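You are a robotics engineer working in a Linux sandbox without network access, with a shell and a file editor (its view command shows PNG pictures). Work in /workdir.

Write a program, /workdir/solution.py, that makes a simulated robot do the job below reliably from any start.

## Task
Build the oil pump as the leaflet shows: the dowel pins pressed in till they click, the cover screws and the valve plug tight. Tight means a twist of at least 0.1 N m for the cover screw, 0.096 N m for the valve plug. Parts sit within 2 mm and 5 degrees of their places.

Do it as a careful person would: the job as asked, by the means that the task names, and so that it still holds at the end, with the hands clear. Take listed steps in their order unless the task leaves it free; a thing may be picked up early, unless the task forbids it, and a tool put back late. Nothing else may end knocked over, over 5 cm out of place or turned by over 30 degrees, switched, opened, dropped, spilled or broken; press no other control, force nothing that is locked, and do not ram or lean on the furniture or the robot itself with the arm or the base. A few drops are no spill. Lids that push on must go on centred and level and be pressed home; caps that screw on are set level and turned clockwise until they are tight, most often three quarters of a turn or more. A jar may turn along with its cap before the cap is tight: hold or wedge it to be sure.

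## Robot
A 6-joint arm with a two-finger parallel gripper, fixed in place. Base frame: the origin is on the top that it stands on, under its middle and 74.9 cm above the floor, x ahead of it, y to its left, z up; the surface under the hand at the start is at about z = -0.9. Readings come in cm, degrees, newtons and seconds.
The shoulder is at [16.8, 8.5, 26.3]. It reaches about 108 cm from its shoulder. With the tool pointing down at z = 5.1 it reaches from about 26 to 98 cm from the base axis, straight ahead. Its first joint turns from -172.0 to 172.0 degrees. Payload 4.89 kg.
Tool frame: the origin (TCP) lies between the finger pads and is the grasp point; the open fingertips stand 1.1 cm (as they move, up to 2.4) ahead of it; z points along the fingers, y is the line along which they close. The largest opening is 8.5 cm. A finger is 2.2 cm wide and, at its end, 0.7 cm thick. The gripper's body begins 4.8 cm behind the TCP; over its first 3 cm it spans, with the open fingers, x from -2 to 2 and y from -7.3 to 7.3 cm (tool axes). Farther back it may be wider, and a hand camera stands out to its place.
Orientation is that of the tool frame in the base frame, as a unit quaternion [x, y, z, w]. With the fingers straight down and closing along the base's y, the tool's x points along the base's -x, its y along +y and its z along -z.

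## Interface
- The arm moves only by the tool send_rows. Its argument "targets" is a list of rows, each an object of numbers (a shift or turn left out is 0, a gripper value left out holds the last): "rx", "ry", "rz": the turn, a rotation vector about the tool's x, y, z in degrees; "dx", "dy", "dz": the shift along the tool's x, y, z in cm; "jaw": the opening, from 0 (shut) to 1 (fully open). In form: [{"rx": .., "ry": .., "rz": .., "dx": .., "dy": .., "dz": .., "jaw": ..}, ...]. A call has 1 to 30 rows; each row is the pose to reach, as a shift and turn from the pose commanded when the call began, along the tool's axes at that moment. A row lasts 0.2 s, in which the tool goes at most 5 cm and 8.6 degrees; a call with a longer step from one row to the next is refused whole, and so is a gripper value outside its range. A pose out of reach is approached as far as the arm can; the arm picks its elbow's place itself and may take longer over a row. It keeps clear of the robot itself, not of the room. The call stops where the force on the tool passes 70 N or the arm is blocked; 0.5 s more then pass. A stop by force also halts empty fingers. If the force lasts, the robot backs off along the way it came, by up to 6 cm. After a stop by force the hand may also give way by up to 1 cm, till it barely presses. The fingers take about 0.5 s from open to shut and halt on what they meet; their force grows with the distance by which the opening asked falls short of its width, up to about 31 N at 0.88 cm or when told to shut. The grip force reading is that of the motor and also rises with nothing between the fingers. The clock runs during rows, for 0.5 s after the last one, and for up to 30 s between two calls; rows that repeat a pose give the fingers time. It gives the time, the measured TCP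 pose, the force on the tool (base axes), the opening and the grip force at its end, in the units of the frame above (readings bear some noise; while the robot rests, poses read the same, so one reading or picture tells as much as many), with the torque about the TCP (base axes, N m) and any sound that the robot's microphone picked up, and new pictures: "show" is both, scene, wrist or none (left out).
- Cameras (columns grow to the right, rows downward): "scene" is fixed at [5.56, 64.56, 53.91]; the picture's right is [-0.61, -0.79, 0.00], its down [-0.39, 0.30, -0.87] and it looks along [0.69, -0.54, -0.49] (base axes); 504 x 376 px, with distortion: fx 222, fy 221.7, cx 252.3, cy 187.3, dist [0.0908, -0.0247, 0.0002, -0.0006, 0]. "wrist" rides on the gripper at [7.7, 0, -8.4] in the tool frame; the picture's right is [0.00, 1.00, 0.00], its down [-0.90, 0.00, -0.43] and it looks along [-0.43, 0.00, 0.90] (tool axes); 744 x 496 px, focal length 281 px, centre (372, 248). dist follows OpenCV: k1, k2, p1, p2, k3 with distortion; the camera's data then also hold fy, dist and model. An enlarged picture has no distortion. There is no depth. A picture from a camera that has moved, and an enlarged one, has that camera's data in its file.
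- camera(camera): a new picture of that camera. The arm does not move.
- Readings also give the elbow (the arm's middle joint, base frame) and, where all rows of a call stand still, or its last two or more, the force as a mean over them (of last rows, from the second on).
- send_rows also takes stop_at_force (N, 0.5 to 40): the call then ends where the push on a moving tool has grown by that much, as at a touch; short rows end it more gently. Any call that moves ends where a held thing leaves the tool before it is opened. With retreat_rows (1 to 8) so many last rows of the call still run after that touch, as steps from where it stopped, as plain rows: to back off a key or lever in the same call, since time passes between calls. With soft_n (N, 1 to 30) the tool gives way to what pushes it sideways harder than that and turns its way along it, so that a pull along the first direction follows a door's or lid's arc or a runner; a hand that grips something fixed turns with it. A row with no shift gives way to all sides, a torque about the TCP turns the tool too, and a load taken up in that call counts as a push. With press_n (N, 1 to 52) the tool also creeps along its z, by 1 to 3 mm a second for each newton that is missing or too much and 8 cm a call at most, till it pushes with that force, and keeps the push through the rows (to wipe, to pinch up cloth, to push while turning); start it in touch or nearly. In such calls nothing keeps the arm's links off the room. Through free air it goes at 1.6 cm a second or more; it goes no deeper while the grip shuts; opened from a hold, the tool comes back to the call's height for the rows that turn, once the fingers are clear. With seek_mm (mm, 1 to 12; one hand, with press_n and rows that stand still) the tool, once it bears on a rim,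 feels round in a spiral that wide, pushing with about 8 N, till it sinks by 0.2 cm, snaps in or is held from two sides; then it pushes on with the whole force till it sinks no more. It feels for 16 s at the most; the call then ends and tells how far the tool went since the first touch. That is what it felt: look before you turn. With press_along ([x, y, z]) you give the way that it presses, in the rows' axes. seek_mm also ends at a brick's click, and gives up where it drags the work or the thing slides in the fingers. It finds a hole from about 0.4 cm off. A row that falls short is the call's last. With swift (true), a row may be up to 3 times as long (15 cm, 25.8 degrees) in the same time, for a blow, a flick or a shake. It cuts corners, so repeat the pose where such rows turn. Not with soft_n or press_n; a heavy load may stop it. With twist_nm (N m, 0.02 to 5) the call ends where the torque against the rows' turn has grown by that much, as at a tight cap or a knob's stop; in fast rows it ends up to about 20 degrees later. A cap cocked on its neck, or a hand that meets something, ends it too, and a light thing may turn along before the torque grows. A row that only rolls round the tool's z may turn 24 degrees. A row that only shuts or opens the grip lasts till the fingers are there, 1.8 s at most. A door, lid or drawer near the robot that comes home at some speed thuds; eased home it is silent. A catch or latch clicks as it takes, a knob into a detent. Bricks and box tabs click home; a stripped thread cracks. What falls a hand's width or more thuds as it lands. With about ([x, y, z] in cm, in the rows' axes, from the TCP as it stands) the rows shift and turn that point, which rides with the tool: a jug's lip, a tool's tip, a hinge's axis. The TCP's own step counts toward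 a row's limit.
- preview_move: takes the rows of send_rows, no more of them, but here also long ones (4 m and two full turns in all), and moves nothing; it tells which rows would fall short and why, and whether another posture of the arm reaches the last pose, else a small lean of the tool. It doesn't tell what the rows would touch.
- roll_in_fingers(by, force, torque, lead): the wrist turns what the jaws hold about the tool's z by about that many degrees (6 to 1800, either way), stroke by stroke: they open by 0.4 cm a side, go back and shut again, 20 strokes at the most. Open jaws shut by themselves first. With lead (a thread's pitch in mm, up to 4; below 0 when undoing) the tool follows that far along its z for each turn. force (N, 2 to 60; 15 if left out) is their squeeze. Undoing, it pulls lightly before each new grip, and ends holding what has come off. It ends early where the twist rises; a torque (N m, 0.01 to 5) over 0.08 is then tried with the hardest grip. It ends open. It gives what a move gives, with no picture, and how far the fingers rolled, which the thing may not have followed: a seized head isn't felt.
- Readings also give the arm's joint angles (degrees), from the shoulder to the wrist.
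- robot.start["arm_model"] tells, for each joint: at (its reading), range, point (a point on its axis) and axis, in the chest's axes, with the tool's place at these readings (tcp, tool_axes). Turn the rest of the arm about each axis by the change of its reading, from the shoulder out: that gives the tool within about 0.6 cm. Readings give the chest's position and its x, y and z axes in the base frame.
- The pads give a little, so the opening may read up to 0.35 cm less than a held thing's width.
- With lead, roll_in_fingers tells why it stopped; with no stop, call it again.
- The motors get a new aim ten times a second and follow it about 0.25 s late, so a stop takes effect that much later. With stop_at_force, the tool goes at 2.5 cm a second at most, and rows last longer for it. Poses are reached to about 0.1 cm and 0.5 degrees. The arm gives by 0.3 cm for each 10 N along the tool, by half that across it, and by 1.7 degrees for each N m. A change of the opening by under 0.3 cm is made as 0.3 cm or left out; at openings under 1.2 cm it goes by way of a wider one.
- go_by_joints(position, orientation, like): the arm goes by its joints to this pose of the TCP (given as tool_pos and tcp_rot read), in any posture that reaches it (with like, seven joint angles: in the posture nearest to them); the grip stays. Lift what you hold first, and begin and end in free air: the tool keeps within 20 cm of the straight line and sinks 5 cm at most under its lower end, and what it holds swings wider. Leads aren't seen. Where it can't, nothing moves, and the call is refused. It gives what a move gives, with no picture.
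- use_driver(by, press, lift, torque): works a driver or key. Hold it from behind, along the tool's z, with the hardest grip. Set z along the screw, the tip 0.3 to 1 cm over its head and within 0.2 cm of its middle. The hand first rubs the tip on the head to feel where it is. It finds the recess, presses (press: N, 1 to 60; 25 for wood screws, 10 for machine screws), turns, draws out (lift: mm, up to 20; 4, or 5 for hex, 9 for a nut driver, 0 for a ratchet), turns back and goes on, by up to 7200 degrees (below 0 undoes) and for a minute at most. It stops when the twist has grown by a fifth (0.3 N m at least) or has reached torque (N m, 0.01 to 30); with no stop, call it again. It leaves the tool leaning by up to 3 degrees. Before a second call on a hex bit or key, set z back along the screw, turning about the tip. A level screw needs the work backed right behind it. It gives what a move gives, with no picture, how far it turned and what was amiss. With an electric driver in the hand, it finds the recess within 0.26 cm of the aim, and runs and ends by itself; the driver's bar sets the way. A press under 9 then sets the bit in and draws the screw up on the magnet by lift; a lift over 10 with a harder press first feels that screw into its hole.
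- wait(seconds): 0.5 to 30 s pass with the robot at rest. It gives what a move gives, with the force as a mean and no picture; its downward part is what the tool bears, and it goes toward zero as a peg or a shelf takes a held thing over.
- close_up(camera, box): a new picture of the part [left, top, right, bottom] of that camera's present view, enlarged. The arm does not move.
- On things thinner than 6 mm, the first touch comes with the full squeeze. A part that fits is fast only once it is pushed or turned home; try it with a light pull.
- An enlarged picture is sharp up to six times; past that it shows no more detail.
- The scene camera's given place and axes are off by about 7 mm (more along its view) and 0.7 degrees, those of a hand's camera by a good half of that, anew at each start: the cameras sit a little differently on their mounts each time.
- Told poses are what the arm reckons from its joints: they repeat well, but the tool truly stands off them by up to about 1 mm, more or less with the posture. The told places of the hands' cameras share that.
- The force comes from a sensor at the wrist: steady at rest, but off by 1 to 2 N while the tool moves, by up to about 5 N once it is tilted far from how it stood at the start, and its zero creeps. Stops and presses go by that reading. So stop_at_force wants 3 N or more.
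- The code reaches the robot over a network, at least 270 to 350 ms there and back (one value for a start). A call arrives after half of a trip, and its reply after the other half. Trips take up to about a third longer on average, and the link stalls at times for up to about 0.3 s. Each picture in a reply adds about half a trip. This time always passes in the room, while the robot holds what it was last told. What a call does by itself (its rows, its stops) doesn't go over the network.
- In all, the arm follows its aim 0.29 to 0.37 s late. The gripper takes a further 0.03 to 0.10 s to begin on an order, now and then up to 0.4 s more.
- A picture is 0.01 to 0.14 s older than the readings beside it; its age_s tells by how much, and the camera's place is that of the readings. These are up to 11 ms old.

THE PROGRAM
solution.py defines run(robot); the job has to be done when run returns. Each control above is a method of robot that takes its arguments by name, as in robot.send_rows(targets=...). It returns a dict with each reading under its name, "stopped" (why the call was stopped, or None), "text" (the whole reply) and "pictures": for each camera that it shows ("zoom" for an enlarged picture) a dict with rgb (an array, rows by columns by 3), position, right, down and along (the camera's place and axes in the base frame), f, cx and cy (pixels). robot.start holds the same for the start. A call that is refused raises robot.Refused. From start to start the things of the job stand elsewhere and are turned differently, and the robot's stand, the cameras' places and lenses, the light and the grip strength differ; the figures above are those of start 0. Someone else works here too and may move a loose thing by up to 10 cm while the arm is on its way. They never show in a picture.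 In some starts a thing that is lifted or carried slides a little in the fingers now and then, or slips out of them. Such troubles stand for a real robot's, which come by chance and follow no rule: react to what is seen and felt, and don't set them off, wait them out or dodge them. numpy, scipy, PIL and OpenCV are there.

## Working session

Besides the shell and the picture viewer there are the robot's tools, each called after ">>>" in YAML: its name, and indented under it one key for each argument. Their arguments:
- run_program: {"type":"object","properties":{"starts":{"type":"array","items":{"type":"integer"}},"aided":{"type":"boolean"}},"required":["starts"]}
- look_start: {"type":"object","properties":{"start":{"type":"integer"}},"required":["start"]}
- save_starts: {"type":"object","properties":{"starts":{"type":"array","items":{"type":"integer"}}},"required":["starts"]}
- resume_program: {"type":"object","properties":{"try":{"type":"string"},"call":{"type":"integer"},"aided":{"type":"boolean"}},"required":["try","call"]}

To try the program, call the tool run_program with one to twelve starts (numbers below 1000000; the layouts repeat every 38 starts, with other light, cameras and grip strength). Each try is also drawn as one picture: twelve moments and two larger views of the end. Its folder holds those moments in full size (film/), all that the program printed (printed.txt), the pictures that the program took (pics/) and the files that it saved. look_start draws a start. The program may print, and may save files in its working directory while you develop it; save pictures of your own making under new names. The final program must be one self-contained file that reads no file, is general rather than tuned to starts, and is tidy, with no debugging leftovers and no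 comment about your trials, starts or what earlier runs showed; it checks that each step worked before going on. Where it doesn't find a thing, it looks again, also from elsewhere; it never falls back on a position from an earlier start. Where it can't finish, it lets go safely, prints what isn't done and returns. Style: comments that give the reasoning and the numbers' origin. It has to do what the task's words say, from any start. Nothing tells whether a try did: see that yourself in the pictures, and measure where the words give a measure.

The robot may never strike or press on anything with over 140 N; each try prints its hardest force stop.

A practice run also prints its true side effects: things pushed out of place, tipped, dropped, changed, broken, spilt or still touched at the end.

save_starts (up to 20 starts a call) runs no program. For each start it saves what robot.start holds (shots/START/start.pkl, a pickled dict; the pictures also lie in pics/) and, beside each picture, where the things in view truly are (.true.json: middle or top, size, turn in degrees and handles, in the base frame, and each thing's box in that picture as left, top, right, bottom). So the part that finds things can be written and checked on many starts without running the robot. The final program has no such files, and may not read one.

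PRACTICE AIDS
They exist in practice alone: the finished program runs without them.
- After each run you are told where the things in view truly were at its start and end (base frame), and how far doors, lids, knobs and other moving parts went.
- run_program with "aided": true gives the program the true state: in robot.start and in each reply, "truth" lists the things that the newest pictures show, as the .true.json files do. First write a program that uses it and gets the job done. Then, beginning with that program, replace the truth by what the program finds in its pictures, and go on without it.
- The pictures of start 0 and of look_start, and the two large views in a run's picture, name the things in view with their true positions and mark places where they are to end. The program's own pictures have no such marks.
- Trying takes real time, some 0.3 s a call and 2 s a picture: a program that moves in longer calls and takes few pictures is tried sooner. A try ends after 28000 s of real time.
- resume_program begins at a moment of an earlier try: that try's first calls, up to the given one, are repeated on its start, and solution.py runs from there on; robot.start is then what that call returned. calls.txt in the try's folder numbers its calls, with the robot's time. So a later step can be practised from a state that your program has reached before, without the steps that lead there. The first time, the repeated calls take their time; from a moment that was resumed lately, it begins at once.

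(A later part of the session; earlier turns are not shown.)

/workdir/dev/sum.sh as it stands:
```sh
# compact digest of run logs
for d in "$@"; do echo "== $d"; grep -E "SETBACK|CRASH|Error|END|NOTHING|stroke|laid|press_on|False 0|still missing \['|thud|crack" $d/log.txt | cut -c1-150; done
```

>>> run_program:
  starts: [431,455,407,414,409,383,386,405,432,387,388,389]

```text
start 431: the program ran to its end; ended at 2214 s after 1055 calls; force stops 0; side effects: none; picture: runs/041_start431/film.png
truly, at the start (base frame, cm): outer rotor middle [72.9, -20.6, 4.0], turned -157.0 degrees; inner rotor middle [59.7, -32.7, 2.8], turned -87.0 degrees; pump cover middle [74.6, -37.9, 1.4], turned 156.0 degrees; relief plunger middle [43.6, -23.7, 1.7], turned -16.0 degrees; relief spring middle [35.3, -20.2, 0.5], turned -94.0 degrees; dowel pin middle [50.7, -11.0, 0.3], turned -82.0 degrees; dowel pin middle [55.5, -20.4, 1.1], turned -171.0 degrees; cover screw middle [39.6, -3.3, 0.3], turned -103.0 degrees; cover screw middle [46.1, -33.3, 0.3], turned -35.0 degrees; cover screw middle [36.0, -24.6, 0.8], turned 169.0 degrees; valve plug middle [21.7, -33.3, 1.0], turned -42.0 degrees
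truly, at the end (base frame, cm): pump cover middle [48.5, -22.4, 7.4], turned 177.0 degrees; dowel pin middle [45.2, -23.1, 6.1], turned -123.0 degrees; dowel pin middle [51.7, -23.5, 6.1], turned -5.0 degrees; cover screw middle [51.8, -19.8, 5.9], turned -78.0 degrees; cover screw middle [45.6, -19.4, 5.9], turned 46.0 degrees; cover screw middle [48.4, -25.6, 5.9], turned -135.0 degrees; valve plug middle [40.5, -21.3, 7.0], turned 176.0 degrees; stubby screwdriver middle [34.6, -40.2, 5.5], turned -91.0 degrees; screwdriver stand middle [34.6, -39.8, 2.0], turned 173.0 degrees; rotor block middle [69.1, -20.8, 1.4], turned -177.0 degrees; screw block middle [23.4, -19.2, 0.8], turned 176.0 degrees; leaflet middle [37.3, -58.2, 13.2], turned 174.0 degrees
The pump is built.

start 455: the program ran to its end; ended at 1051 s after 706 calls; force stops 0; side effects: none; picture: runs/041_start455/film.png
truly, at the start (base frame, cm): outer rotor middle [44.7, -77.7, 3.9], turned 106.0 degrees; inner rotor middle [55.0, -54.9, 1.1], turned -52.0 degrees; pump cover middle [26.8, -60.6, 1.3], turned 100.0 degrees; relief spring middle [31.0, -26.4, 0.9], turned 176.0 degrees; dowel pin middle [43.6, -46.4, 1.1], turned 26.0 degrees; cover screw middle [38.6, -48.6, 0.7], turned 130.0 degrees; cover screw middle [67.1, -25.5, 0.3], turned 103.0 degrees; valve plug middle [36.5, -24.3, 0.9], turned -44.0 degrees; leaflet middle [7.4, -63.4, 13.1], turned 80.0 degrees; stubby screwdriver middle [30.4, -35.5, 5.5], turned -175.0 degrees; screwdriver stand middle [30.7, -35.5, 2.0], turned 90.0 degrees
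truly, at the end (base frame, cm): outer rotor middle [45.6, -53.4, 4.6], turned 91.0 degrees; inner rotor middle [45.6, -53.0, 4.5], turned 0.0 degrees; relief plunger middle [49.6, -54.5, 1.7], turned -22.0 degrees; relief spring middle [31.0, -26.4, 0.9], turned 176.0 degrees; dowel pin middle [63.5, -50.1, 0.2], turned 45.0 degrees; dowel pin middle [49.2, -14.2, 0.3], turned 46.0 degrees; cover screw middle [55.7, -22.8, 0.3], turned 12.0 degrees; cover screw middle [61.5, -38.7, 0.3], turned -109.0 degrees; valve plug middle [36.5, -24.3, 0.9], turned -44.0 degrees; screw block middle [46.2, -28.0, 0.7], turned 91.0 degrees; rotor block middle [44.9, -73.9, 1.3], turned 86.0 degrees; stubby screwdriver middle [30.4, -35.5, 5.5], turned -175.0 degrees; screwdriver stand middle [30.7, -35.5, 2.0], turned 90.0 degrees
Stopped, as the dowel pin cannot be taken the right way round. Not done: dowel pin 1, dowel pin 2, the cover, setting cover screw 1, setting cover screw 2, setting cover screw 3, tightening the cover screws, the relief plunger, the relief spring, the valve plug.

start 407: the program ran to its end; ended at 1977 s after 960 calls; force stops 0; side effects: none; picture: runs/041_start407/film.png
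truly, at the start (base frame, cm): outer rotor middle [81.5, -27.2, 3.1], turned 133.0 degrees; inner rotor middle [70.8, -38.5, 1.9], turned -39.0 degrees; pump cover middle [61.3, -28.5, 0.5], turned -78.0 degrees; relief plunger middle [60.0, -8.0, 0.9], turned -148.0 degrees; relief spring middle [53.3, 16.7, 0.1], turned -75.0 degrees; dowel pin middle [63.8, 1.7, -0.5], turned 33.0 degrees; dowel pin middle [49.7, -13.6, -0.5], turned -118.0 degrees; cover screw middle [56.6, -1.0, -0.1], turned 91.0 degrees; cover screw middle [73.9, -3.9, -0.5], turned 47.0 degrees; valve plug middle [53.7, -15.9, 0.1], turned -51.0 degrees; screw block middle [49.1, 9.8, -0.1], turned 131.0 degrees; stubby screwdriver middle [44.4, -4.8, 4.7], turned -132.0 degrees; screwdriver stand middle [44.6, -4.5, 1.2], turned 133.0 degrees
truly, at the end (base frame, cm): pump cover middle [64.5, -10.4, 6.5], turned 131.0 degrees; relief plunger middle [59.5, -7.7, 0.6], turned -90.0 degrees; relief spring middle [53.3, 16.7, 0.1], turned -75.0 degrees; dowel pin middle [66.0, -13.4, 5.2], turned 14.0 degrees; dowel pin middle [61.7, -8.5, 5.2], turned 129.0 degrees; cover screw middle [62.2, -12.4, 5.1], turned 143.0 degrees; cover screw middle [64.6, -6.2, 5.1], turned 26.0 degrees; cover screw middle [68.7, -10.8, 5.1], turned -115.0 degrees; valve plug middle [53.7, -15.9, 0.1], turned -51.0 degrees; stubby screwdriver middle [44.2, -4.7, 4.7], turned -133.0 degrees; screwdriver stand middle [44.4, -4.4, 1.2], turned 133.0 degrees; screw block middle [49.1, 9.8, -0.1], turned 131.0 degrees; leaflet middle [34.4, -32.5, 12.3], turned 146.0 degrees; rotor block middle [80.0, -23.7, 0.5], turned 113.0 degrees
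dowel pin 1: the dowel pin is no longer seen in its place
the relief plunger: the fingers find no room at the relief plunger
the relief plunger: the fingers find no room at the relief plunger
the relief plunger: the fingers find no room at the relief plunger
the relief plunger: the fingers find no room at the relief plunger
the relief plunger: the fingers find no room at the relief plunger
the relief plunger: the fingers find no room at the relief plunger
the relief plunger: the fingers find no room at the relief plunger
the relief plunger: the fingers find no room at the relief plunger
the relief plunger: the fingers find no room at the relief plunger
the relief plunger: the fingers find no room at the relief plunger
Stopped, as the relief plunger did not work out. Not done: the relief plunger, the relief spring, the valve plug.

start 414: the program ran to its end; ended at 2051 s after 911 calls; force stops 0; side effects: none; picture: runs/041_start414/film.png
truly, at the start (base frame, cm): outer rotor middle [66.2, 57.3, 3.7], turned 171.0 degrees; inner rotor middle [50.3, 69.9, 0.8], turned 68.0 degrees; pump cover middle [50.4, 25.3, 1.1], turned -99.0 degrees; relief plunger middle [19.1, 53.0, 0.7], turned 15.0 degrees; relief spring middle [10.4, 54.3, 0.7], turned -129.0 degrees; dowel pin middle [46.8, 34.4, 0.1], turned -122.0 degrees; dowel pin middle [35.4, 38.8, 0.9], turned -20.0 degrees; cover screw middle [5.9, 34.3, 0.1], turned 122.0 degrees; cover screw middle [4.5, 54.9, 0.1], turned -179.0 degrees; cover screw middle [14.7, 56.4, 0.1], turned -176.0 degrees; valve plug middle [23.1, 51.1, 0.7], turned -16.0 degrees; screw block middle [21.1, 41.8, 0.5], turned -174.0 degrees; stubby screwdriver middle [36.1, 23.7, 5.3], turned -81.0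 degrees; screwdriver stand middle [36.1, 24.0, 1.8], turned -175.0 degrees
truly, at the end (base frame, cm): pump cover middle [46.4, 42.7, 7.1], turned -174.0 degrees; dowel pin middle [49.7, 42.1, 5.8], turned -30.0 degrees; dowel pin middle [43.2, 41.5, 5.8], turned 43.0 degrees; cover screw middle [46.7, 39.5, 5.6], turned -136.0 degrees; cover screw middle [49.2, 45.7, 5.6], turned 22.0 degrees; cover screw middle [43.0, 45.1, 5.6], turned 156.0 degrees; valve plug middle [38.3, 42.5, 6.7], turned 125.0 degrees; stubby screwdriver middle [36.0, 23.6, 5.3], turned -83.0 degrees; screw block middle [21.1, 41.8, 0.5], turned -174.0 degrees; rotor block middle [62.8, 59.2, 1.1], turned 151.0 degrees; screwdriver stand middle [36.0, 24.0, 1.8], turned -175.0 degrees
The pump is built.

start 409: the program ran to its end; ended at 1869 s after 897 calls; force stops 1, the hardest at 70 N; side effects: none; picture: runs/041_start409/film.png
truly, at the start (base frame, cm): outer rotor middle [63.8, -73.5, 3.3], turned 129.0 degrees; pump cover middle [41.8, -66.0, 0.7], turned 69.0 degrees; relief plunger middle [38.0, -53.0, 0.3], turned -30.0 degrees; relief spring middle [36.9, -13.8, 0.3], turned -85.0 degrees; dowel pin middle [33.3, -57.8, -0.3], turned 144.0 degrees; dowel pin middle [58.2, -42.5, -0.3], turned -93.0 degrees; cover screw middle [29.4, -25.4, -0.3], turned 135.0 degrees; cover screw middle [61.6, -45.4, -0.3], turned 73.0 degrees; cover screw middle [37.9, -33.8, -0.3], turned 101.0 degrees; valve plug middle [54.1, -48.1, 1.1], turned -67.0 degrees; stubby screwdriver middle [33.9, -43.6, 4.9], turned 169.0 degrees; screwdriver stand middle [34.2, -43.6, 1.4], turned 74.0 degrees; screw block middle [47.7, -24.9, 0.1], turned 95.0 degrees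; leaflet middle [15.6, -52.6, 12.5], turned 102.0 degrees
truly, at the end (base frame, cm): pump cover middle [48.5, -50.3, 6.7], turned 95.0 degrees; dowel pin middle [47.9, -53.6, 5.5], turned -102.0 degrees; dowel pin middle [47.3, -47.1, 5.4], turned 95.0 degrees; cover screw middle [45.4, -50.6, 5.3], turned 142.0 degrees; cover screw middle [51.6, -53.1, 5.3], turned 33.0 degrees; cover screw middle [51.0, -46.9, 5.3], turned -34.0 degrees; valve plug middle [48.4, -42.2, 6.3], turned -84.0 degrees; stubby screwdriver middle [33.8, -43.5, 4.9], turned 166.0 degrees; screwdriver stand middle [34.2, -43.6, 1.4], turned 74.0 degrees; leaflet middle [15.6, -52.6, 12.5], turned 102.0 degrees; screw block middle [47.7, -24.9, 0.1], turned 95.0 degrees; rotor block middle [62.5, -69.9, 0.7], turned 109.0 degrees
The pump is built.

start 383: the program ran to its end; ended at 1959 s after 890 calls; force stops 0; side effects: none; picture: runs/041_start383/film.png
truly, at the start (base frame, cm): outer rotor middle [38.9, -10.0, 4.0], turned -26.0 degrees; inner rotor middle [47.4, -8.2, 2.8], turned -45.0 degrees; pump cover middle [57.6, -12.0, 1.4], turned 38.0 degrees; relief plunger middle [43.5, -36.1, 0.9], turned -63.0 degrees; relief spring middle [83.5, -46.5, 1.0], turned 103.0 degrees; dowel pin middle [87.6, -28.9, 0.3], turned 120.0 degrees; dowel pin middle [82.0, -42.5, 0.3], turned 19.0 degrees; cover screw middle [61.8, -64.9, 0.3], turned -133.0 degrees; cover screw middle [54.2, -39.2, 0.3], turned -94.0 degrees; valve plug middle [65.7, -50.6, 1.0], turned -117.0 degrees; leaflet middle [87.0, -3.8, 13.2], turned -46.0 degrees; rotor block middle [41.5, -12.7, 1.4], turned -46.0 degrees
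truly, at the end (base frame, cm): pump cover middle [54.4, -24.0, 7.4], turned -48.0 degrees; dowel pin middle [52.8, -21.0, 6.1], turned 155.0 degrees; dowel pin middle [57.2, -25.8, 6.0], turned 66.0 degrees; cover screw middle [50.2, -23.5, 5.9], turned -177.0 degrees; cover screw middle [54.3, -28.1, 5.9], turned -124.0 degrees; valve plug middle [59.3, -30.4, 7.0], turned -108.0 degrees; stubby screwdriver middle [79.1, -30.6, 5.6], turned 39.0 degrees; screwdriver stand middle [78.8, -30.9, 2.0], turned -54.0 degrees; screw block middle [70.0, -43.8, 0.8], turned -48.0 degrees; leaflet middle [87.0, -3.8, 13.2], turned -46.0 degrees; rotor block middle [41.5, -12.7, 1.4], turned -46.0 degrees
The pump is built.

start 386: the program ran to its end; ended at 1904 s after 842 calls; force stops 0; side effects: none; picture: runs/041_start386/film.png
truly, at the start (base frame, cm): outer rotor middle [39.8, -6.1, 4.0], turned -38.0 degrees; inner rotor middle [47.7, -24.8, 2.8], turned -53.0 degrees; pump cover middle [52.3, 6.9, 1.3], turned -146.0 degrees; relief plunger middle [83.3, -51.0, 0.9], turned 88.0 degrees; relief spring middle [90.9, -24.3, 0.9], turned -116.0 degrees; dowel pin middle [79.7, -32.5, 0.3], turned 165.0 degrees; cover screw middle [73.6, -13.2, 0.3], turned 154.0 degrees; cover screw middle [69.8, -13.3, 0.3], turned 109.0 degrees; cover screw middle [50.1, -35.3, 0.3], turned -86.0 degrees; valve plug middle [64.2, -52.4, 0.9], turned 167.0 degrees; rotor block middle [41.8, -9.3, 1.3], turned -58.0 degrees
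truly, at the end (base frame, cm): pump cover middle [54.9, -19.4, 7.3], turned -43.0 degrees; dowel pin middle [57.9, -20.9, 6.1], turned -30.0 degrees; dowel pin middle [53.1, -16.5, 6.0], turned 97.0 degrees; cover screw middle [55.2, -23.6, 5.9], turned -139.0 degrees; cover screw middle [57.0, -17.1, 5.9], turned -48.0 degrees; cover screw middle [50.7, -19.4, 5.9], turned -121.0 degrees; valve plug middle [60.4, -25.3, 7.0], turned 77.0 degrees; stubby screwdriver middle [76.6, -23.6, 5.5], turned 54.0 degrees; screwdriver stand middle [76.4, -23.8, 2.0], turned -42.0 degrees; screw block middle [72.4, -37.7, 0.7], turned -43.0 degrees; rotor block middle [41.8, -9.3, 1.3], turned -58.0 degrees; leaflet middle [81.0, 8.6, 13.2], turned -50.0 degrees
The pump is built.

start 405: the program ran to its end; ended at 2436 s after 1387 calls; force stops 0; side effects: none; picture: runs/041_start405/film.png
truly, at the start (base frame, cm): outer rotor middle [31.6, -13.8, 3.1], turned 1.0 degrees; inner rotor middle [45.1, -15.8, 1.9], turned -159.0 degrees; pump cover middle [42.3, 2.8, 0.5], turned 161.0 degrees; relief plunger middle [52.0, 8.6, 0.0], turned 46.0 degrees; relief spring middle [56.5, -14.3, -0.4], turned -174.0 degrees; dowel pin middle [73.3, 10.3, -0.6], turned 33.0 degrees; dowel pin middle [91.3, 10.9, -0.6], turned -144.0 degrees; cover screw middle [78.5, -18.2, -0.6], turned -94.0 degrees; cover screw middle [62.2, -19.7, -0.6], turned -29.0 degrees; cover screw middle [59.2, -14.8, -0.6], turned -138.0 degrees; rotor block middle [35.2, -15.0, 0.5], turned -19.0 degrees; screw block middle [76.9, -5.0, -0.1], turned 6.0 degrees
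truly, at the end (base frame, cm): pump cover middle [51.6, -6.1, 6.5], turned 6.0 degrees; relief plunger middle [59.7, -5.9, 1.8], turned 50.0 degrees; relief spring middle [59.7, -5.9, 3.9], turned 98.0 degrees; dowel pin middle [48.3, -5.6, 5.2], turned -163.0 degrees; valve plug middle [90.9, 1.2, 0.1], turned -123.0 degrees; stubby screwdriver middle [64.6, 12.2, 4.7], turned 78.0 degrees; screwdriver stand middle [64.5, 11.9, 1.1], turned -13.0 degrees; screw block middle [76.9, -5.0, -0.1], turned 6.0 degrees; leaflet middle [43.5, 29.2, 12.3], turned 11.0 degrees; rotor block middle [35.2, -15.0, 0.5], turned -19.0 degrees
dowel pin 1: a move ended early: stopped in row 22: the held thing left the tool; the commanded pose is now the measured one
the relief spring: the relief spring is not seen in its place
the relief spring: the fingers find no room at the relief spring
Stopped, as no relief spring was found. Not done: the relief spring, the valve plug.

start 432: the program ran to its end; ended at 2132 s after 1001 calls; force stops 0; side effects: none; picture: runs/041_start432/film.png
truly, at the start (base frame, cm): outer rotor middle [45.8, -76.3, 3.4], turned 140.0 degrees; inner rotor middle [57.6, -62.3, 0.6], turned -80.0 degrees; pump cover middle [26.8, -69.0, 0.8], turned 12.0 degrees; relief plunger middle [43.5, -12.7, 0.4], turned -45.0 degrees; dowel pin middle [59.7, -50.7, -0.2], turned -40.0 degrees; dowel pin middle [55.3, -52.4, -0.2], turned 147.0 degrees; cover screw middle [58.6, -38.4, -0.2], turned -90.0 degrees; cover screw middle [27.3, -37.8, -0.2], turned 158.0 degrees; cover screw middle [37.5, -20.9, -0.2], turned 103.0 degrees; valve plug middle [35.9, -15.1, 0.4], turned -2.0 degrees; stubby screwdriver middle [27.1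, -45.3, 5.0], turned 175.0 degrees; screwdriver stand middle [27.4, -45.4, 1.5], turned 80.0 degrees; leaflet middle [9.0, -60.6, 12.6], turned 85.0 degrees; rotor block middle [43.9, -73.0, 0.8], turned 120.0 degrees; screw block middle [46.0, -29.7, 0.2], turned 90.0 degrees
truly, at the end (base frame, cm): pump cover middle [44.2, -55.0, 6.8], turned 90.0 degrees; dowel pin middle [43.3, -58.2, 5.5], turned 92.0 degrees; dowel pin middle [43.3, -51.7, 5.5], turned 89.0 degrees; cover screw middle [47.0, -58.1, 5.4], turned -44.0 degrees; cover screw middle [41.0, -54.9, 5.4], turned 166.0 degrees; cover screw middle [47.0, -51.9, 5.4], turned 34.0 degrees; valve plug middle [44.9, -46.9, 6.4], turned 89.0 degrees; stubby screwdriver middle [27.1, -45.3, 5.0], turned 174.0 degrees; screw block middle [46.0, -29.7, 0.2], turned 90.0 degrees; screwdriver stand middle [27.4, -45.3, 1.5], turned 80.0 degrees; rotor block middle [43.9, -73.0, 0.8], turned 120.0 degrees; leaflet middle [9.0, -60.6, 12.6], turned 85.0 degrees
dowel pin 2: the dowel pin is no longer seen in its place
The pump is built.

start 387: the program ran to its end; ended at 1949 s after 907 calls; force stops 0; side effects: none; picture: runs/041_start387/film.png
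truly, at the start (base frame, cm): outer rotor middle [86.0, -22.9, 3.7], turned 174.0 degrees; inner rotor middle [81.3, -36.5, 2.5], turned 12.0 degrees; pump cover middle [63.0, -35.0, 1.0], turned -59.0 degrees; relief plunger middle [57.2, -8.8, 1.4], turned -53.0 degrees; relief spring middle [56.9, -25.4, 0.6], turned -8.0 degrees; dowel pin middle [72.6, 17.0, 0.0], turned -69.0 degrees; dowel pin middle [58.4, -20.6, 0.0], turned 102.0 degrees; cover screw middle [70.7, -3.3, 0.0], turned 68.0 degrees; cover screw middle [35.0, 21.8, 0.0], turned 93.0 degrees; cover screw middle [67.6, -0.3, 0.0], turned 158.0 degrees; valve plug middle [54.1, -12.8, 0.6], turned 18.0 degrees; screw block middle [49.8, 8.5, 0.4], turned 132.0 degrees; stubby screwdriver middle [43.7, -9.1, 5.2], turned -123.0 degrees; screwdriver stand middle [43.9, -8.8, 1.7], turned 142.0 degrees
truly, at the end (base frame, cm): pump cover middle [65.6, -11.3, 7.0], turned 132.0 degrees; dowel pin middle [62.7, -9.5, 5.8], turned 155.0 degrees; dowel pin middle [67.1, -14.3, 5.7], turned -129.0 degrees; cover screw middle [63.2, -13.5, 5.6], turned 131.0 degrees; cover screw middle [65.6, -7.1, 5.6], turned 46.0 degrees; cover screw middle [69.7, -11.7, 5.6], turned -22.0 degrees; valve plug middle [60.6, -4.9, 6.7], turned 12.0 degrees; stubby screwdriver middle [43.7, -9.1, 5.2], turned -130.0 degrees; rotor block middle [82.5, -21.3, 1.0], turned 154.0 degrees; screw block middle [49.8, 8.5, 0.4], turned 132.0 degrees; screwdriver stand middle [43.8, -8.7, 1.7], turned 142.0 degrees
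setting cover screw 1: the jaws did not close on the cover screw
The pump is built.

start 388: the program ran to its end; ended at 881 s after 609 calls; force stops 0; side effects: none; picture: runs/041_start388/film.png
truly, at the start (base frame, cm): outer rotor middle [79.3, -29.5, 3.9], turned 177.0 degrees; inner rotor middle [57.2, 7.4, 2.7], turned 91.0 degrees; pump cover middle [54.2, -27.3, 1.3], turned -34.0 degrees; relief plunger middle [59.6, -7.5, 1.6], turned -24.0 degrees; relief spring middle [67.3, -5.4, 0.9], turned 109.0 degrees; dowel pin middle [52.2, -18.0, 0.2], turned -50.0 degrees; dowel pin middle [66.4, -0.3, 0.2], turned 109.0 degrees; cover screw middle [52.0, -3.2, 0.2], turned -102.0 degrees; cover screw middle [68.0, 9.3, 0.2], turned 83.0 degrees; valve plug middle [59.6, 17.7, 0.9], turned -65.0 degrees; stubby screwdriver middle [42.7, -14.5, 5.4], turned -126.0 degrees; screwdriver stand middle [42.9, -14.2, 1.9], turned 139.0 degrees; leaflet middle [28.2, -36.3, 13.1], turned 127.0 degrees; rotor block middle [75.8, -28.0, 1.3], turned 157.0 degrees; screw block middle [42.9, 5.1, 0.7], turned 136.0 degrees
truly, at the end (base frame, cm): pump cover middle [60.0, -13.7, 7.3], turned 136.0 degrees; relief plunger middle [59.6, -7.5, 1.6], turned -24.0 degrees; relief spring middle [67.3, -5.4, 0.9], turned 109.0 degrees; dowel pin middle [57.0, -12.0, 5.9], turned 92.0 degrees; dowel pin middle [61.7, -16.6, 5.9], turned -116.0 degrees; cover screw middle [51.8, -3.0, 0.2], turned -82.0 degrees; cover screw middle [71.0, -9.2, 0.2], turned -23.0 degrees; cover screw middle [68.0, 9.3, 0.2], turned 83.0 degrees; valve plug middle [59.6, 17.7, 0.9], turned -65.0 degrees; stubby screwdriver middle [42.7, -14.5, 5.4], turned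 -126.0 degrees; screwdriver stand middle [42.9, -14.2, 1.9], turned 139.0 degrees; screw block middle [42.9, 5.1, 0.7], turned 136.0 degrees; rotor block middle [75.8, -28.0, 1.3], turned 157.0 degrees; leaflet middle [28.2, -36.3, 13.1], turned 127.0 degrees
setting cover screw 1: the fingers find no room at the cover screw
setting cover screw 1: the fingers find no room at the cover screw
setting cover screw 1: the fingers find no room at the cover screw
setting cover screw 1: the fingers find no room at the cover screw
setting cover screw 1: the fingers find no room at the cover screw
setting cover screw 1: the fingers find no room at the cover screw
setting cover screw 1: the fingers find no room at the cover screw
setting cover screw 1: the fingers find no room at the cover screw
setting cover screw 1: the fingers find no room at the cover screw
setting cover screw 1: the fingers find no room at the cover screw
Stopped, as setting cover screw 1 did not work out. Not done: setting cover screw 1, setting cover screw 2, setting cover screw 3, tightening the cover screws, the relief plunger, the relief spring, the valve plug.

start 389: the program ran to its end; ended at 1976 s after 917 calls; force stops 0; side effects: none; picture: runs/041_start389/film.png
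truly, at the start (base frame, cm): outer rotor middle [40.7, -77.9, 3.4], turned 88.0 degrees; inner rotor middle [46.2, -48.0, 2.2], turned 164.0 degrees; pump cover middle [25.3, -79.7, 0.7], turned 70.0 degrees; relief plunger middle [32.5, -49.5, 1.1], turned -59.0 degrees; relief spring middle [21.8, -24.9, 0.3], turned -84.0 degrees; dowel pin middle [22.9, -63.7, -0.3], turned 141.0 degrees; dowel pin middle [46.7, -53.9, -0.3], turned 36.0 degrees; cover screw middle [35.4, -7.0, -0.3], turned 93.0 degrees; cover screw middle [22.8, -55.2, -0.3], turned 87.0 degrees; valve plug middle [54.1, -27.1, 0.3], turned 150.0 degrees; stubby screwdriver middle [17.9, -35.6, 4.9], turned 165.0 degrees; screwdriver stand middle [18.3, -35.7, 1.4], turned 71.0 degrees; leaflet middle [-2.0, -58.0, 12.6], turned 91.0 degrees; rotor block middle [42.1, -74.4, 0.7], turned 68.0 degrees; screw block middle [38.0, -28.7, 0.1], turned 87.0 degrees
truly, at the end (base frame, cm): pump cover middle [35.2, -53.9, 6.7], turned 87.0 degrees; dowel pin middle [34.5, -50.6, 5.4], turned 42.0 degrees; dowel pin middle [34.2, -57.2, 5.4], turned -154.0 degrees; cover screw middle [32.0, -53.8, 5.3], turned -113.0 degrees; cover screw middle [38.1, -50.9, 5.3], turned 42.0 degrees; cover screw middle [37.9, -57.2, 5.3], turned -133.0 degrees; valve plug middle [36.2, -45.9, 6.4], turned 147.0 degrees; stubby screwdriver middle [18.0, -35.5, 4.9], turned 162.0 degrees; rotor block middle [42.1, -74.4, 0.7], turned 68.0 degrees; screw block middle [38.0, -28.7, 0.1], turned 87.0 degrees; screwdriver stand middle [18.3, -35.5, 1.4], turned 71.0 degrees; leaflet middle [-2.0, -58.0, 12.6], turned 91.0 degrees
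The pump is built.
```

```bash
cd /workdir; rm -rf runs/03[0-9]_*/pics; for s in 455 407 388; do echo == $s; grep -E "stroke|locate|SETB|laid|grasp" runs/041_start$s/log.txt | awk '/stroke/&&!f{f=1;print p} {p=$0} f' | head -26 | cut -c1-130; done; grep -B6 -A6 -E "force" runs/041_start409/log.txt | cut -c1-200 | head -40
```

```text
== 455
[334 439]  locate dowel pin True 0.82 [ 6.9   1.88 -4.76] t90.2 h25 y-146.6 moved 0.09
[335 439]  stroke [ 7.26  2.99 -2.02] t180.0 h25 y115.2 [-1.06  2.26  0.  ]
[353 467]  locate dowel pin True 0.78 [ 6.1   3.66 -4.82] t91.4 h-155 y3.8 moved 0.95
[354 467]  stroke [ 6.83  3.99 -1.97] t180.0 h25 y114.7 [-0.67  1.45  0.  ]
[372 496]  locate dowel pin True 0.83 [ 5.81  4.26 -4.8 ] t89.9 h25 y106.2 moved 0.04
[372 496]  stroke none: make_room
[381 506]  locate cover screw True 0.62 [ 4.73  6.84 -5.24] t50.9 h-140 y-140.8 moved 0.04
[382 506]  grasp w1.06 open2.0 lean52 tilt1 cam-0.0 tipmid [ 0.42 -0.    0.89]
[396 537]  laid [ 14.55 -16.2   -5.42] t76.8 h-76 y-76.0
[406 550]  locate dowel pin True 0.83 [ 5.81  4.25 -4.84] t89.9 h-155 y-74.8 moved 0.04
[407 550]  stroke [ 6.53  4.59 -2.02] t180.0 h25 y114.9 [-1.05  2.27  0.  ]
[425 579]  locate dowel pin True 0.86 [ 5.2   5.56 -4.8 ] t89.8 h-155 y-75.3 moved 0.45
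[426 579]  grasp w0.77 open1.7 lean75 tilt15 cam-0.3 tipmid [ 0.01  0.   -0.35]
[440 609]  laid [  2.74 -18.16  -5.57] t89.9 h43 y-12.1
[450 622]  locate dowel pin True 0.87 [  2.77 -18.21  -5.61] t90.0 h-136 y-45.9 moved 0.06
[452 622]  grasp w2.22 open3.7 lean90 tilt0 cam0.0 tipmid [ 0.31 -0.   -0.  ]
[464 650]  laid [  3.02 -17.94  -5.58] t90.3 h-136 y90.0
[474 664]  locate dowel pin True 0.85 [  3.04 -17.99  -5.61] t90.2 h-136 y-37.6 moved 0.07
[476 664]  grasp w2.22 open3.7 lean90 tilt0 cam0.0 tipmid [ 0.31 -0.   -0.  ]
[488 690]  laid [  2.94 -17.93  -5.49] t90.2 h-136 y12.2
[498 702]  locate dowel pin True 0.86 [  2.99 -18.01  -5.59] t90.4 h-136 y-12.4 moved 0.14
[500 702]  grasp w2.22 open3.7 lean90 tilt0 cam0.0 tipmid [ 0.31 -0.   -0.  ]
[512 729]  laid [  2.97 -17.91  -5.57] t89.9 h-136 y-77.8
[522 741]  locate dowel pin True 0.86 [  3.01 -17.96  -5.64] t90.2 h44 y-144.3 moved 0.09
[524 741]  grasp w2.22 open3.7 lean90 tilt0 cam0.0 tipmid [ 0.31 -0.   -0.  ]
[537 772]  laid [  3.03 -17.99  -5.59] t90.0 h44 y-45.7
== 407
[849 1828]  locate relief plunger True 0.88 [ 4.77  2.51 -4.22] t0.2 h-139 y-131.2 moved 0.03
[850 1828]  stroke [ 5.84  3.73 -0.89] t173.0 h-131 y48.8 [ 1.09  1.25 -0.88]
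[868 1858]  locate relief plunger True 0.84 [ 5.35  2.66 -4.55] t90.2 h49 y-162.2 moved 0.50
[868 1858]  stroke none: make_room
[868 1858] SETBACK the fingers find no room at the relief plunger
[878 1871]  locate relief plunger True 0.78 [ 5.35  2.63 -4.55] t89.9 h-131 y-131.3 moved 0.03
[878 1871]  stroke none: make_room
[878 1871] SETBACK the fingers find no room at the relief plunger
[888 1883]  locate relief plunger True 0.84 [ 5.35  2.65 -4.53] t89.9 h-131 y-132.1 moved 0.03
[888 1883]  stroke none: make_room
[888 1883] SETBACK the fingers find no room at the relief plunger
[898 1896]  locate relief plunger True 0.81 [ 5.34  2.64 -4.56] t89.0 h-131 y-131.0 moved 0.03
[898 1896]  stroke none: make_room
[898 1896] SETBACK the fingers find no room at the relief plunger
[908 1908]  locate relief plunger True 0.86 [ 5.35  2.67 -4.54] t89.8 h-131 y-131.0 moved 0.03
[908 1908]  stroke none: make_room
[908 1908] SETBACK the fingers find no room at the relief plunger
[918 1921]  locate relief plunger True 0.78 [ 5.35  2.68 -4.51] t90.0 h-131 y-129.4 moved 0.03
[918 1921]  stroke none: make_room
[918 1921] SETBACK the fingers find no room at the relief plunger
[928 1932]  locate relief plunger True 0.80 [ 5.35  2.67 -4.51] t90.2 h49 y-153.5 moved 0.01
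[928 1932]  stroke none: make_room
[928 1932] SETBACK the fingers find no room at the relief plunger
[938 1946]  locate relief plunger True 0.83 [ 5.34  2.66 -4.54] t90.2 h49 y-158.5 moved 0.04
[938 1946]  stroke none: make_room
[938 1946] SETBACK the fingers find no room at the relief plunger
== 388
[498 727]  locate cover screw True 0.66 [13.04 -1.3  -5.63] t79.8 h64 y64.1 moved 0.02
[499 727]  stroke [13.11 -1.16 -2.48] t180.0 h-116 y-25.9 [ 0.72 -0.35  0.  ]
[517 759]  locate cover screw True 0.69 [13.29 -1.39 -5.63] t79.8 h62 y64.0 moved 0.06
[517 759]  stroke none: make_room
[517 759] SETBACK the fingers find no room at the cover screw
[527 772]  locate cover screw True 0.69 [13.29 -1.38 -5.64] t80.3 h62 y64.1 moved 0.01
[527 772]  stroke none: make_room
[527 772] SETBACK the fingers find no room at the cover screw
[537 784]  locate cover screw True 0.67 [13.29 -1.39 -5.64] t80.8 h62 y64.2 moved 0.01
[537 784]  stroke none: make_room
[537 784] SETBACK the fingers find no room at the cover screw
[547 798]  locate cover screw True 0.67 [13.3  -1.38 -5.62] t80.6 h62 y64.1 moved 0.03
[547 798]  stroke none: make_room
[547 798] SETBACK the fingers find no room at the cover screw
[557 811]  locate cover screw True 0.63 [13.27 -1.41 -5.66] t80.7 h62 y64.2 moved 0.06
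[557 811]  stroke none: make_room
[557 811] SETBACK the fingers find no room at the cover screw
[567 825]  locate cover screw True 0.70 [13.27 -1.4  -5.59] t80.9 h62 y64.3 moved 0.07
[567 825]  stroke none: make_room
[567 825] SETBACK the fingers find no room at the cover screw
[577 839]  locate cover screw True 0.67 [13.28 -1.39 -5.64] t80.2 h62 y64.1 moved 0.06
[577 839]  stroke none: make_room
[577 839] SETBACK the fingers find no room at the cover screw
[587 852]  locate cover screw True 0.69 [13.29 -1.39 -5.6 ] t80.7 h62 y64.2 moved 0.03
[587 852]  stroke none: make_room
[587 852] SETBACK the fingers find no room at the cover screw
```

```bash
cd /workdir; bash dev/sum.sh runs/041_start{431,414,409,383,386,432,387,389} | grep -v "END cpu" | head -70; grep -A14 "STEP the relief spring" runs/041_start405/log.txt | head -24 | cut -c1-150
```

```text
== runs/041_start431
[163 219]  examine [ 0.3 -0.  -0.6] [(0.0, 'dowel pin'), (0.24, 'dowel pin')] NOTHING
[199 262]  examine [ 7.7 -3.6 -4.9] [(0.0, 'cover screw'), (0.0, 'cover screw')] NOTHING
[238 285]  examine [-14.    3.8  -5.5] [(0.0, 'cover screw'), (0.0, 'cover screw')] NOTHING
[247 296]  examine [32.5  1.2 -3.7] [(0.23, 'cover screw'), (0.24, 'cover screw')] NOTHING
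[503 690]  laid [-12.   -20.96  -5.58] t80.7 h33 y32.8
[706 1382]  locate screwdriver False 0.17 [12.91 18.89 -0.53] t0.1 h23 y-172.8 moved 0.00
[827 1775]  stroke [ 5.59  3.71 -0.9 ] t173.0 h-116 y63.7 [ 0.73  1.49 -0.88]
[861 1844]  laid [-12.21 -22.34  -5.35] t89.9 h80 y47.1
[921 1943]  laid [-12.13 -21.    -5.39] t89.9 h-101 y-36.5
== runs/041_start414
[174 253]  examine [ 0.3  0.  -0.6] [(0.13, 'inner rotor'), (0.15, 'inner rotor')] NOTHING
[201 289]  examine [ 7.8 -3.5 -4.9] [(0.0, 'inner rotor'), (0.0, 'inner rotor')] NOTHING
== runs/041_start409
[155 216]  examine [ 0.2  0.  -0.6] [(0.0, 'inner rotor'), (0.0, 'inner rotor')] NOTHING
[200 271]  examine [ 7.6 -3.6 -4.8] [(0.0, 'inner rotor'), (0.0, 'inner rotor')] NOTHING
[209 284]  examine [-15.8  -4.7  -5.4] [(0.0, 'inner rotor'), (0.0, 'inner rotor')] NOTHING
[374 534]  laid [ 33.94 -18.73  -5.55] t90.3 h174 y-95.7
== runs/041_start383
[190 261]  examine [ 0.3  0.  -0.6] [(0.0, 'cover screw'), (0.04, 'cover screw')] NOTHING
[296 436]  laid [-24.39  18.49  -5.62] t89.9 h-42 y38.1
[382 570]  laid [-23.93  19.23  -5.57] t89.7 h94 y93.2
== runs/041_start386
[163 230]  examine [ 0.3  0.  -0.6] [(0.0, 'cover screw'), (0.23, 'relief plunger')] NOTHING
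[380 543]  press_on dowel pin 15
== runs/041_start432
[154 227]  examine [ 0.2  0.1 -0.6] [(0.14, 'inner rotor'), (0.25, 'relief plunger')] NOTHING
[181 264]  examine [ 7.5 -3.5 -4.8] [(0.01, 'cover screw'), (0.0, 'cover screw')] NOTHING
[190 277]  examine [ 8.2  6.8 -5.6] [(0.1, 'cover screw'), (0.0, 'inner rotor')] NOTHING
[364 552] SETBACK the dowel pin is no longer seen in its place
[375 568]  locate dowel pin False 0.04 [  4.26 -14.83  -5.6 ] t89.5 h-78 y-78.7 moved 0.00
== runs/041_start387
[163 234]  examine [ 0.3  0.  -0.6] [(0.04, 'cover screw'), (0.21, 'relief plunger')] NOTHING
[355 532]  laid [ 33.9  -17.96  -5.58] t90.2 h-87 y153.6
[475 722] SETBACK the jaws did not close on the cover screw
== runs/041_start389
[192 270]  examine [ 7.6 -3.6 -4.9] [(0.0, 'cover screw'), (0.0, 'cover screw')] NOTHING
[297 448]  laid [ 10.92 -18.01  -5.59] t90.2 h-177 y-26.8
[881 1890] STEP the relief spring
[890 1900]  locate relief spring True 0.55 [ 3.91 -8.01 -5.48] t90.6 h89 y-94.2 moved 0.04
[892 1900]  grasp w1.18 open2.7 lean30 tilt59 cam0.9 tipmid [-0.51  0.    0.16]
[896 1914]    hover [ 0.04 -0.03  0.05] 0.59
[903 1927]    in hand [ 0.06 -0.02  0.01] [ 2.  0. -1.] 0.78 1.16
[903 1927]    mark [-0.06 -0.05 -0.06] 0.86
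[905 1932]    feel False [-0.02 -0.    0.45] F[0.2, 1.3, -0.7] Tz0.07 o1.16 
[916 1945]  seated relief spring 0.53 [ 8.06 -0.04  0.06] t1.3 h57 y-0.0
[916 1945]  press_on relief spring 6
[920 1953]    feel True [ 0.04 -0.01  2.53] F[-0.3, 0.3, -0.2] Tz-0.02 o0.0 
[930 1964]  seated relief spring 0.53 [ 8.06 -0.09  0.13] t0.6 h97 y-0.0
[930 1964] SETBACK the relief spring is not seen in its place
[931 1966] STEP the relief spring
[940 1975]  seated relief spring 0.53 [ 8.07 -0.06  0.09] t3.2 h-180 y-0.0
[949 1984]  locate relief spring True 0.53 [ 7.9  -0.05  0.06] t7.6 h-12 y0.0 moved 0.17
[949 1984]  stroke none: make_room
[949 1984] SETBACK the fingers find no room at the relief spring
[950 1990] STEP the relief spring
[959 1998]  seated relief spring 0.54 [ 8.05 -0.08  0.15] t0.4 h-26 y0.0
[968 2009]  locate relief spring True 0.51 [7.85 0.11 0.29] t17.7 h-41 y0.2 moved 0.28
[969 2009]  stroke [6.83 1.39 3.7 ] t173.0 h-51 y128.6 [-1.2   1.51 -1.03]
[973 2016]    hover [ 0.04 -0.    0.03] 0.60
[986 2036]  locate relief spring False 0.22 [7.37 0.72 0.29] t17.7 h-41 y0.2 moved 0.00
[1001 2054] sort_out (16, 16) ['relief spring']
```

```bash
cd /workdir; grep -hE "preview|SHORT" runs/041_*/log.txt | cut -c1-230 | awk '{k=$5 $6 $7} NR%1==0' | head -50; grep -c preview runs/041_*/log.txt; grep -n -B5 -A5 -E "F\[[^]]* (-?[3-9][0-9]\.[0-9])\]" runs/041_start409/log.txt | cut -c1-190 | head -40
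```

```text
[68 86]    preview 10 [-59.  -8. 117. 101.  63.  73.] [-105.  -70.  135.   45.   68.   24.] would fall short: row 10 (row 10: the arm would meet the robot's body; short by 0.4 cm and 0.0 degrees; no clear posture reaches the last 
[69 86]    preview 30 [-59.  -8. 117. 101.  63.  73.] [-105.  -70.  135.   45.   68.   24.] would fall short: row 30 (row 30: the arm would meet the robot's body; short by 1.0 cm and 1.0 degrees; no clear posture reaches the last 
[68 89]    preview 8 [-102.   -1.  112.  107.   62.   80.] [-118.  -55.  140.   81.   60.   63.] would fall short: row 3, 4, 5, 6, 7, 8 (row 3: the arm would meet the robot's body; short by 3.3 cm and 1.0 degrees; another posture 
[69 89]    preview 25 [-102.   -1.  112.  107.   62.   80.] [-118.  -55.  140.   81.   60.   63.] would fall short: row 9, 10, 11, 12, 13, 14, 15, 16, 17, 18, 19, 20, 21, 22, 23, 24, 25 (row 9: the arm would meet the robot's body;
[1116 2182]    preview 7 [-35. -25. 147.  91. 115.   5.] [ 21. -70. 156.  74. 123.  29.] would fall short: row 3, 4, 5, 6, 7 (row 3: the arm would meet the robot's body; short by 1.9 cm and 8.0 degrees; no clear posture reaches th
[1117 2182]    preview 30 [-35. -25. 147.  91. 115.   5.] [ 21. -70. 156.  74. 123.  29.] would fall short: row 27, 28, 29, 30 (row 27: the arm would meet the robot's body; short by 1.7 cm and 1.0 degrees; no clear posture reaches
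[1118 2182]    preview 9 [-35. -25. 147.  91. 115.   5.] [ 14. -69. 156.  76. 121.  -9.] would fall short: row 3, 4, 5, 6, 7, 8, 9 (row 3: the arm would meet the robot's body; short by 0.6 cm and 3.0 degrees; no clear posture reac
[1119 2182]    preview 30 [-35. -25. 147.  91. 115.   5.] [ 14. -69. 156.  76. 121.  -9.] would fall short: row 29, 30 (row 29: the arm would meet the robot's body; short by 0.5 cm and 0.0 degrees; no clear posture reaches the las
[1120 2182]    preview 5 [-35. -25. 147.  91. 115.   5.] [ -2. -55. 154.  83. 121.  37.] would fall short: row 2, 3, 4, 5 (row 2: the arm would meet the robot's body; short by 0.5 cm and 2.0 degrees; no clear posture reaches the l
[1121 2182]    preview 30 [-35. -25. 147.  91. 115.   5.] [ -2. -55. 154.  83. 121.  37.] would fall short: row 30 (row 30: the arm would meet the robot's body; short by 5.5 cm and 5.0 degrees; no clear posture reaches the last po
[1122 2182]    preview 6 [-35. -25. 147.  91. 115.   5.] [ 13. -34. 153.  88. 122.  28.] would fall short: row 4, 5, 6 (row 4: the arm would meet the robot's body; short by 1.1 cm and 6.0 degrees; no clear posture reaches the last
[1123 2182]    preview 30 [-35. -25. 147.  91. 115.   5.] [ 13. -34. 153.  88. 122.  28.] would fall short: row 30 (row 30: the arm would meet the robot's body; short by 3.0 cm and 3.0 degrees; no clear posture reaches the last po
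[1124 2182]    preview 13 [-35. -25. 147.  91. 115.   5.] [ 40. -83. 156.  65. 121. -13.] would fall short: row 4, 5, 6, 7, 8, 9, 10, 11, 12, 13 (row 4: the arm would meet the robot's body; short by 1.2 cm and 6.0 degrees; no clea
[1125 2182]    preview 30 [-35. -25. 147.  91. 115.   5.] [ 40. -83. 156.  65. 121. -13.] would fall short: row 23, 24, 25, 26, 27, 28, 29, 30 (row 23: the arm would meet the robot's body; short by 1.7 cm and 1.0 degrees; no clear
[1126 2182]    preview 9 [-35. -25. 147.  91. 115.   5.] [ 42. -44. 155.  82. 123.  27.] would fall short: row 4, 5, 6, 7, 8, 9 (row 4: the arm would meet the robot's body; short by 1.2 cm and 6.0 degrees; no clear posture reaches
[1127 2182]    preview 30 [-35. -25. 147.  91. 115.   5.] [ 42. -44. 155.  82. 123.  27.] would fall short: row 25, 26, 27, 28, 29, 30 (row 25: the arm would meet the robot's body; short by 4.7 cm and 4.0 degrees; no clear posture
[1128 2182]    preview 5 [-35. -25. 147.  91. 115.   5.] [ -8. -54. 154.  85. 119.   1.] would fall short: row 3, 4, 5 (row 3: the arm would meet the robot's body; short by 1.4 cm and 7.0 degrees; no clear posture reaches the last
[1129 2182]    preview 30 [-35. -25. 147.  91. 115.   5.] [ -8. -54. 154.  85. 119.   1.] would fall short: row 30 (row 30: the arm would meet the robot's body; short by 4.1 cm and 4.0 degrees; no clear posture reaches the last po
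[1130 2182]    preview 12 [-35. -25. 147.  91. 115.   5.] [ 40. -53. 156.  79. 122.  -9.] would fall short: row 4, 5, 6, 7, 8, 9, 10, 11, 12 (row 4: the arm would meet the robot's body; short by 0.3 cm and 2.0 degrees; no clear po
[1131 2182]    preview 30 [-35. -25. 147.  91. 115.   5.] [ 40. -53. 156.  79. 122.  -9.] would fall short: row 25, 26, 27, 28, 29, 30 (row 25: the arm would meet the robot's body; short by 2.8 cm and 2.0 degrees; no clear posture
[1132 2182]    preview 8 [-35. -25. 147.  91. 115.   5.] [-121.  -67.  149.   71.  100.  -92.] would fall short: row 3, 4, 5, 6, 7, 8 (row 3: the arm would meet the robot's body; short by 0.6 cm and 3.0 degrees; no clear posture r
[1133 2182]    preview 30 [-35. -25. 147.  91. 115.   5.] [-121.  -67.  149.   71.  100.  -92.] would fall short: row 20, 21, 22, 23, 24, 25, 26, 27, 28, 29, 30 (row 20: the arm would meet the robot's body; short by 2.3 cm and 0.0
[1134 2182]    preview 11 [-35. -25. 147.  91. 115.   5.] [ 51. -80. 155.  64. 123.  29.] would fall short: row 3, 4, 5, 6, 7, 8, 9, 10, 11 (row 3: the arm would meet the robot's body; short by 0.4 cm and 1.0 degrees; no clear pos
[1135 2182]    preview 30 [-35. -25. 147.  91. 115.   5.] [ 51. -80. 155.  64. 123.  29.] would fall short: row 23, 24, 25, 26, 27, 28, 29, 30 (row 23: the arm would meet the robot's body; short by 0.4 cm and 0.0 degrees; no clear
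[1136 2182]    preview 8 [-35. -25. 147.  91. 115.   5.] [ 27. -20. 151.  90. 122.  15.] would fall short: row 7, 8 (row 7: the arm would meet the robot's body; short by 0.4 cm and 2.0 degrees; no clear posture reaches the last po
[1137 2182]    preview 30 [-35. -25. 147.  91. 115.   5.] [ 27. -20. 151.  90. 122.  15.] would fall short: row 28, 29, 30 (row 28: the arm would meet the robot's body; short by 2.9 cm and 0.0 degrees; no clear posture reaches the
[1138 2182]    preview 10 [-35. -25. 147.  91. 115.   5.] [-111.  -17.  142.   83.  101.  -83.] would fall short: row 10 (row 10: the arm would meet the robot's body; short by 0.3 cm and 2.0 degrees; no clear posture reaches the l
[1139 2182]    preview 30 [-35. -25. 147.  91. 115.   5.] [-111.  -17.  142.   83.  101.  -83.] would fall short: row 27, 28, 29, 30 (row 27: the arm would meet the robot's body; short by 1.7 cm and 2.0 degrees; no clear posture r
[1140 2182]    preview 9 [-35. -25. 147.  91. 115.   5.] [-101.  -66.  149.   73.  102. -102.] would fall short: row 4, 5, 6, 7, 8, 9 (row 4: the arm would meet the robot's body; short by 0.9 cm and 6.0 degrees; no clear posture r
[1141 2182]    preview 30 [-35. -25. 147.  91. 115.   5.] [-101.  -66.  149.   73.  102. -102.] would fall short: row 30 (row 30: the arm would meet the robot's body; short by 5.7 cm and 2.0 degrees; no clear posture reaches the l
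[1145 2194]    preview 8 [-28. -21. 146.  82. 101.   8.] [ 19. -70. 150.  74. 105.  52.] would fall short: row 1, 2, 3, 4, 5, 6, 7, 8 (row 1: the arm would meet the robot's body; short by 1.0 cm and 5.0 degrees; no clear posture r
[1146 2194]    preview 30 [-28. -21. 146.  82. 101.   8.] [ 19. -70. 150.  74. 105.  52.] would fall short: row 30 (row 30: the arm would meet the robot's body; short by 4.4 cm and 1.0 degrees; no clear posture reaches the last po
[1147 2194]    preview 6 [-28. -21. 146.  82. 101.   8.] [ 15. -47. 148.  81. 104.  51.] would fall short: row 1, 2, 3, 4, 5, 6 (row 1: the arm would meet the robot's body; short by 0.8 cm and 4.0 degrees; no clear posture reaches
[1148 2194]    preview 30 [-28. -21. 146.  82. 101.   8.] [ 15. -47. 148.  81. 104.  51.] would fall short: row 30 (row 30: the arm would meet the robot's body; short by 1.5 cm and 1.0 degrees; no clear posture reaches the last po
[1149 2194]    preview 10 [-28. -21. 146.  82. 101.   8.] [ 22. -63. 150.  78. 103.  -5.] would fall short: row 2, 3, 4, 5, 6, 7, 8, 9, 10 (row 2: the arm would meet the robot's body; short by 1.3 cm and 8.0 degrees; no clear post
[1150 2194]    preview 30 [-28. -21. 146.  82. 101.   8.] [ 22. -63. 150.  78. 103.  -5.] would fall short: row 29, 30 (row 29: the arm would meet the robot's body; short by 4.3 cm and 0.0 degrees; no clear posture reaches the las
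[1151 2194]    preview 8 [-28. -21. 146.  82. 101.   8.] [  0. -70. 149.  70. 103.  64.] would fall short: row 1, 2, 3, 4, 5, 6, 7, 8 (row 1: the arm would meet the robot's body; short by 0.9 cm and 5.0 degrees; no clear posture r
[1152 2194]    preview 30 [-28. -21. 146.  82. 101.   8.] [  0. -70. 149.  70. 103.  64.] would fall short: row 30 (row 30: the arm would meet the robot's body; short by 6.0 cm and 2.0 degrees; no clear posture reaches the last po
[1153 2194]    preview 7 [-28. -21. 146.  82. 101.   8.] [-55. -17. 147.  81. 101. -55.] would fall short: row 3, 4, 5, 6, 7 (row 3: the arm would meet the robot's body; short by 0.5 cm and 6.0 degrees; no clear posture reaches th
[1154 2194]    preview 30 [-28. -21. 146.  82. 101.   8.] [-55. -17. 147.  81. 101. -55.] would fall short: row 30 (row 30: the arm would meet the robot's body; short by 2.9 cm and 3.0 degrees; no clear posture reaches the last po
[1155 2194]    preview 6 [-28. -21. 146.  82. 101.   8.] [  2. -65. 149.  74. 101.   5.] would fall short: row 1, 2, 3, 4, 5, 6 (row 1: the arm would meet the robot's body; short by 1.0 cm and 5.0 degrees; no clear posture reaches
[1156 2194]    preview 30 [-28. -21. 146.  82. 101.   8.] [  2. -65. 149.  74. 101.   5.] would fall short: row 30 (row 30: the arm would meet the robot's body; short by 4.6 cm and 1.0 degrees; no clear posture reaches the last po
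[1160 2202]    preview 16 [  8. -31. 145.  82. 104.  77.] [ 47. -50. 149.  85. 107.  -8.] would fall short: row 6, 7, 8, 9, 10, 11, 12, 13, 14, 15, 16 (row 6: the arm would meet the robot's body; short by 0.5 cm and 7.0 degrees; n
[1161 2202]    preview 30 [  8. -31. 145.  82. 104.  77.] [ 47. -50. 149.  85. 107.  -8.] would fall short: row 26, 27, 28, 29, 30 (row 26: the arm would meet the robot's body; short by 6.5 cm and 3.0 degrees; no clear posture rea
[1162 2202]    preview 9 [  8. -31. 145.  82. 104.  77.] [ 31. -75. 151.  75. 106.  33.] would fall short: row 3, 4, 5, 6, 7, 8, 9 (row 3: the arm would meet the robot's body; short by 0.5 cm and 4.0 degrees; no clear posture reac
[1163 2202]    preview 30 [  8. -31. 145.  82. 104.  77.] [ 31. -75. 151.  75. 106.  33.] would fall short: row 23, 24, 25, 26, 27, 28, 29, 30 (row 23: the arm would meet the robot's body; short by 2.9 cm and 1.0 degrees; no clear
[1164 2202]    preview 12 [  8. -31. 145.  82. 104.  77.] [ 56. -49. 150.  86. 110.  32.] would fall short: row 6, 7, 8, 9, 10, 11, 12 (row 6: the arm would meet the robot's body; short by 0.8 cm and 9.0 degrees; no clear posture 
[1165 2202]    preview 30 [  8. -31. 145.  82. 104.  77.] [ 56. -49. 150.  86. 110.  32.] would fall short: row 26, 27, 28, 29, 30 (row 26: the arm would meet the robot's body; short by 3.1 cm and 2.0 degrees; no clear posture rea
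[1166 2202]    preview 16 [  8. -31. 145.  82. 104.  77.] [ 38. -67. 151.  79. 105. -20.] would fall short: row 4, 5, 6, 7, 8, 9, 10, 11, 12, 13, 14, 15, 16 (row 4: the arm would meet the robot's body; short by 0.3 cm and 4.0 degr
[1167 2202]    preview 30 [  8. -31. 145.  82. 104.  77.] [ 38. -67. 151.  79. 105. -20.] would fall short: row 25, 26, 27, 28, 29, 30 (row 25: the arm would meet the robot's body; short by 2.1 cm and 1.0 degrees; no clear posture
runs/041_start383/log.txt:0
runs/041_start386/log.txt:0
runs/041_start387/log.txt:0
runs/041_start388/log.txt:2
runs/041_start389/log.txt:2
runs/041_start405/log.txt:100
runs/041_start407/log.txt:0
runs/041_start409/log.txt:0
runs/041_start414/log.txt:1
runs/041_start431/log.txt:30
runs/041_start432/log.txt:0
runs/041_start455/log.txt:48
```

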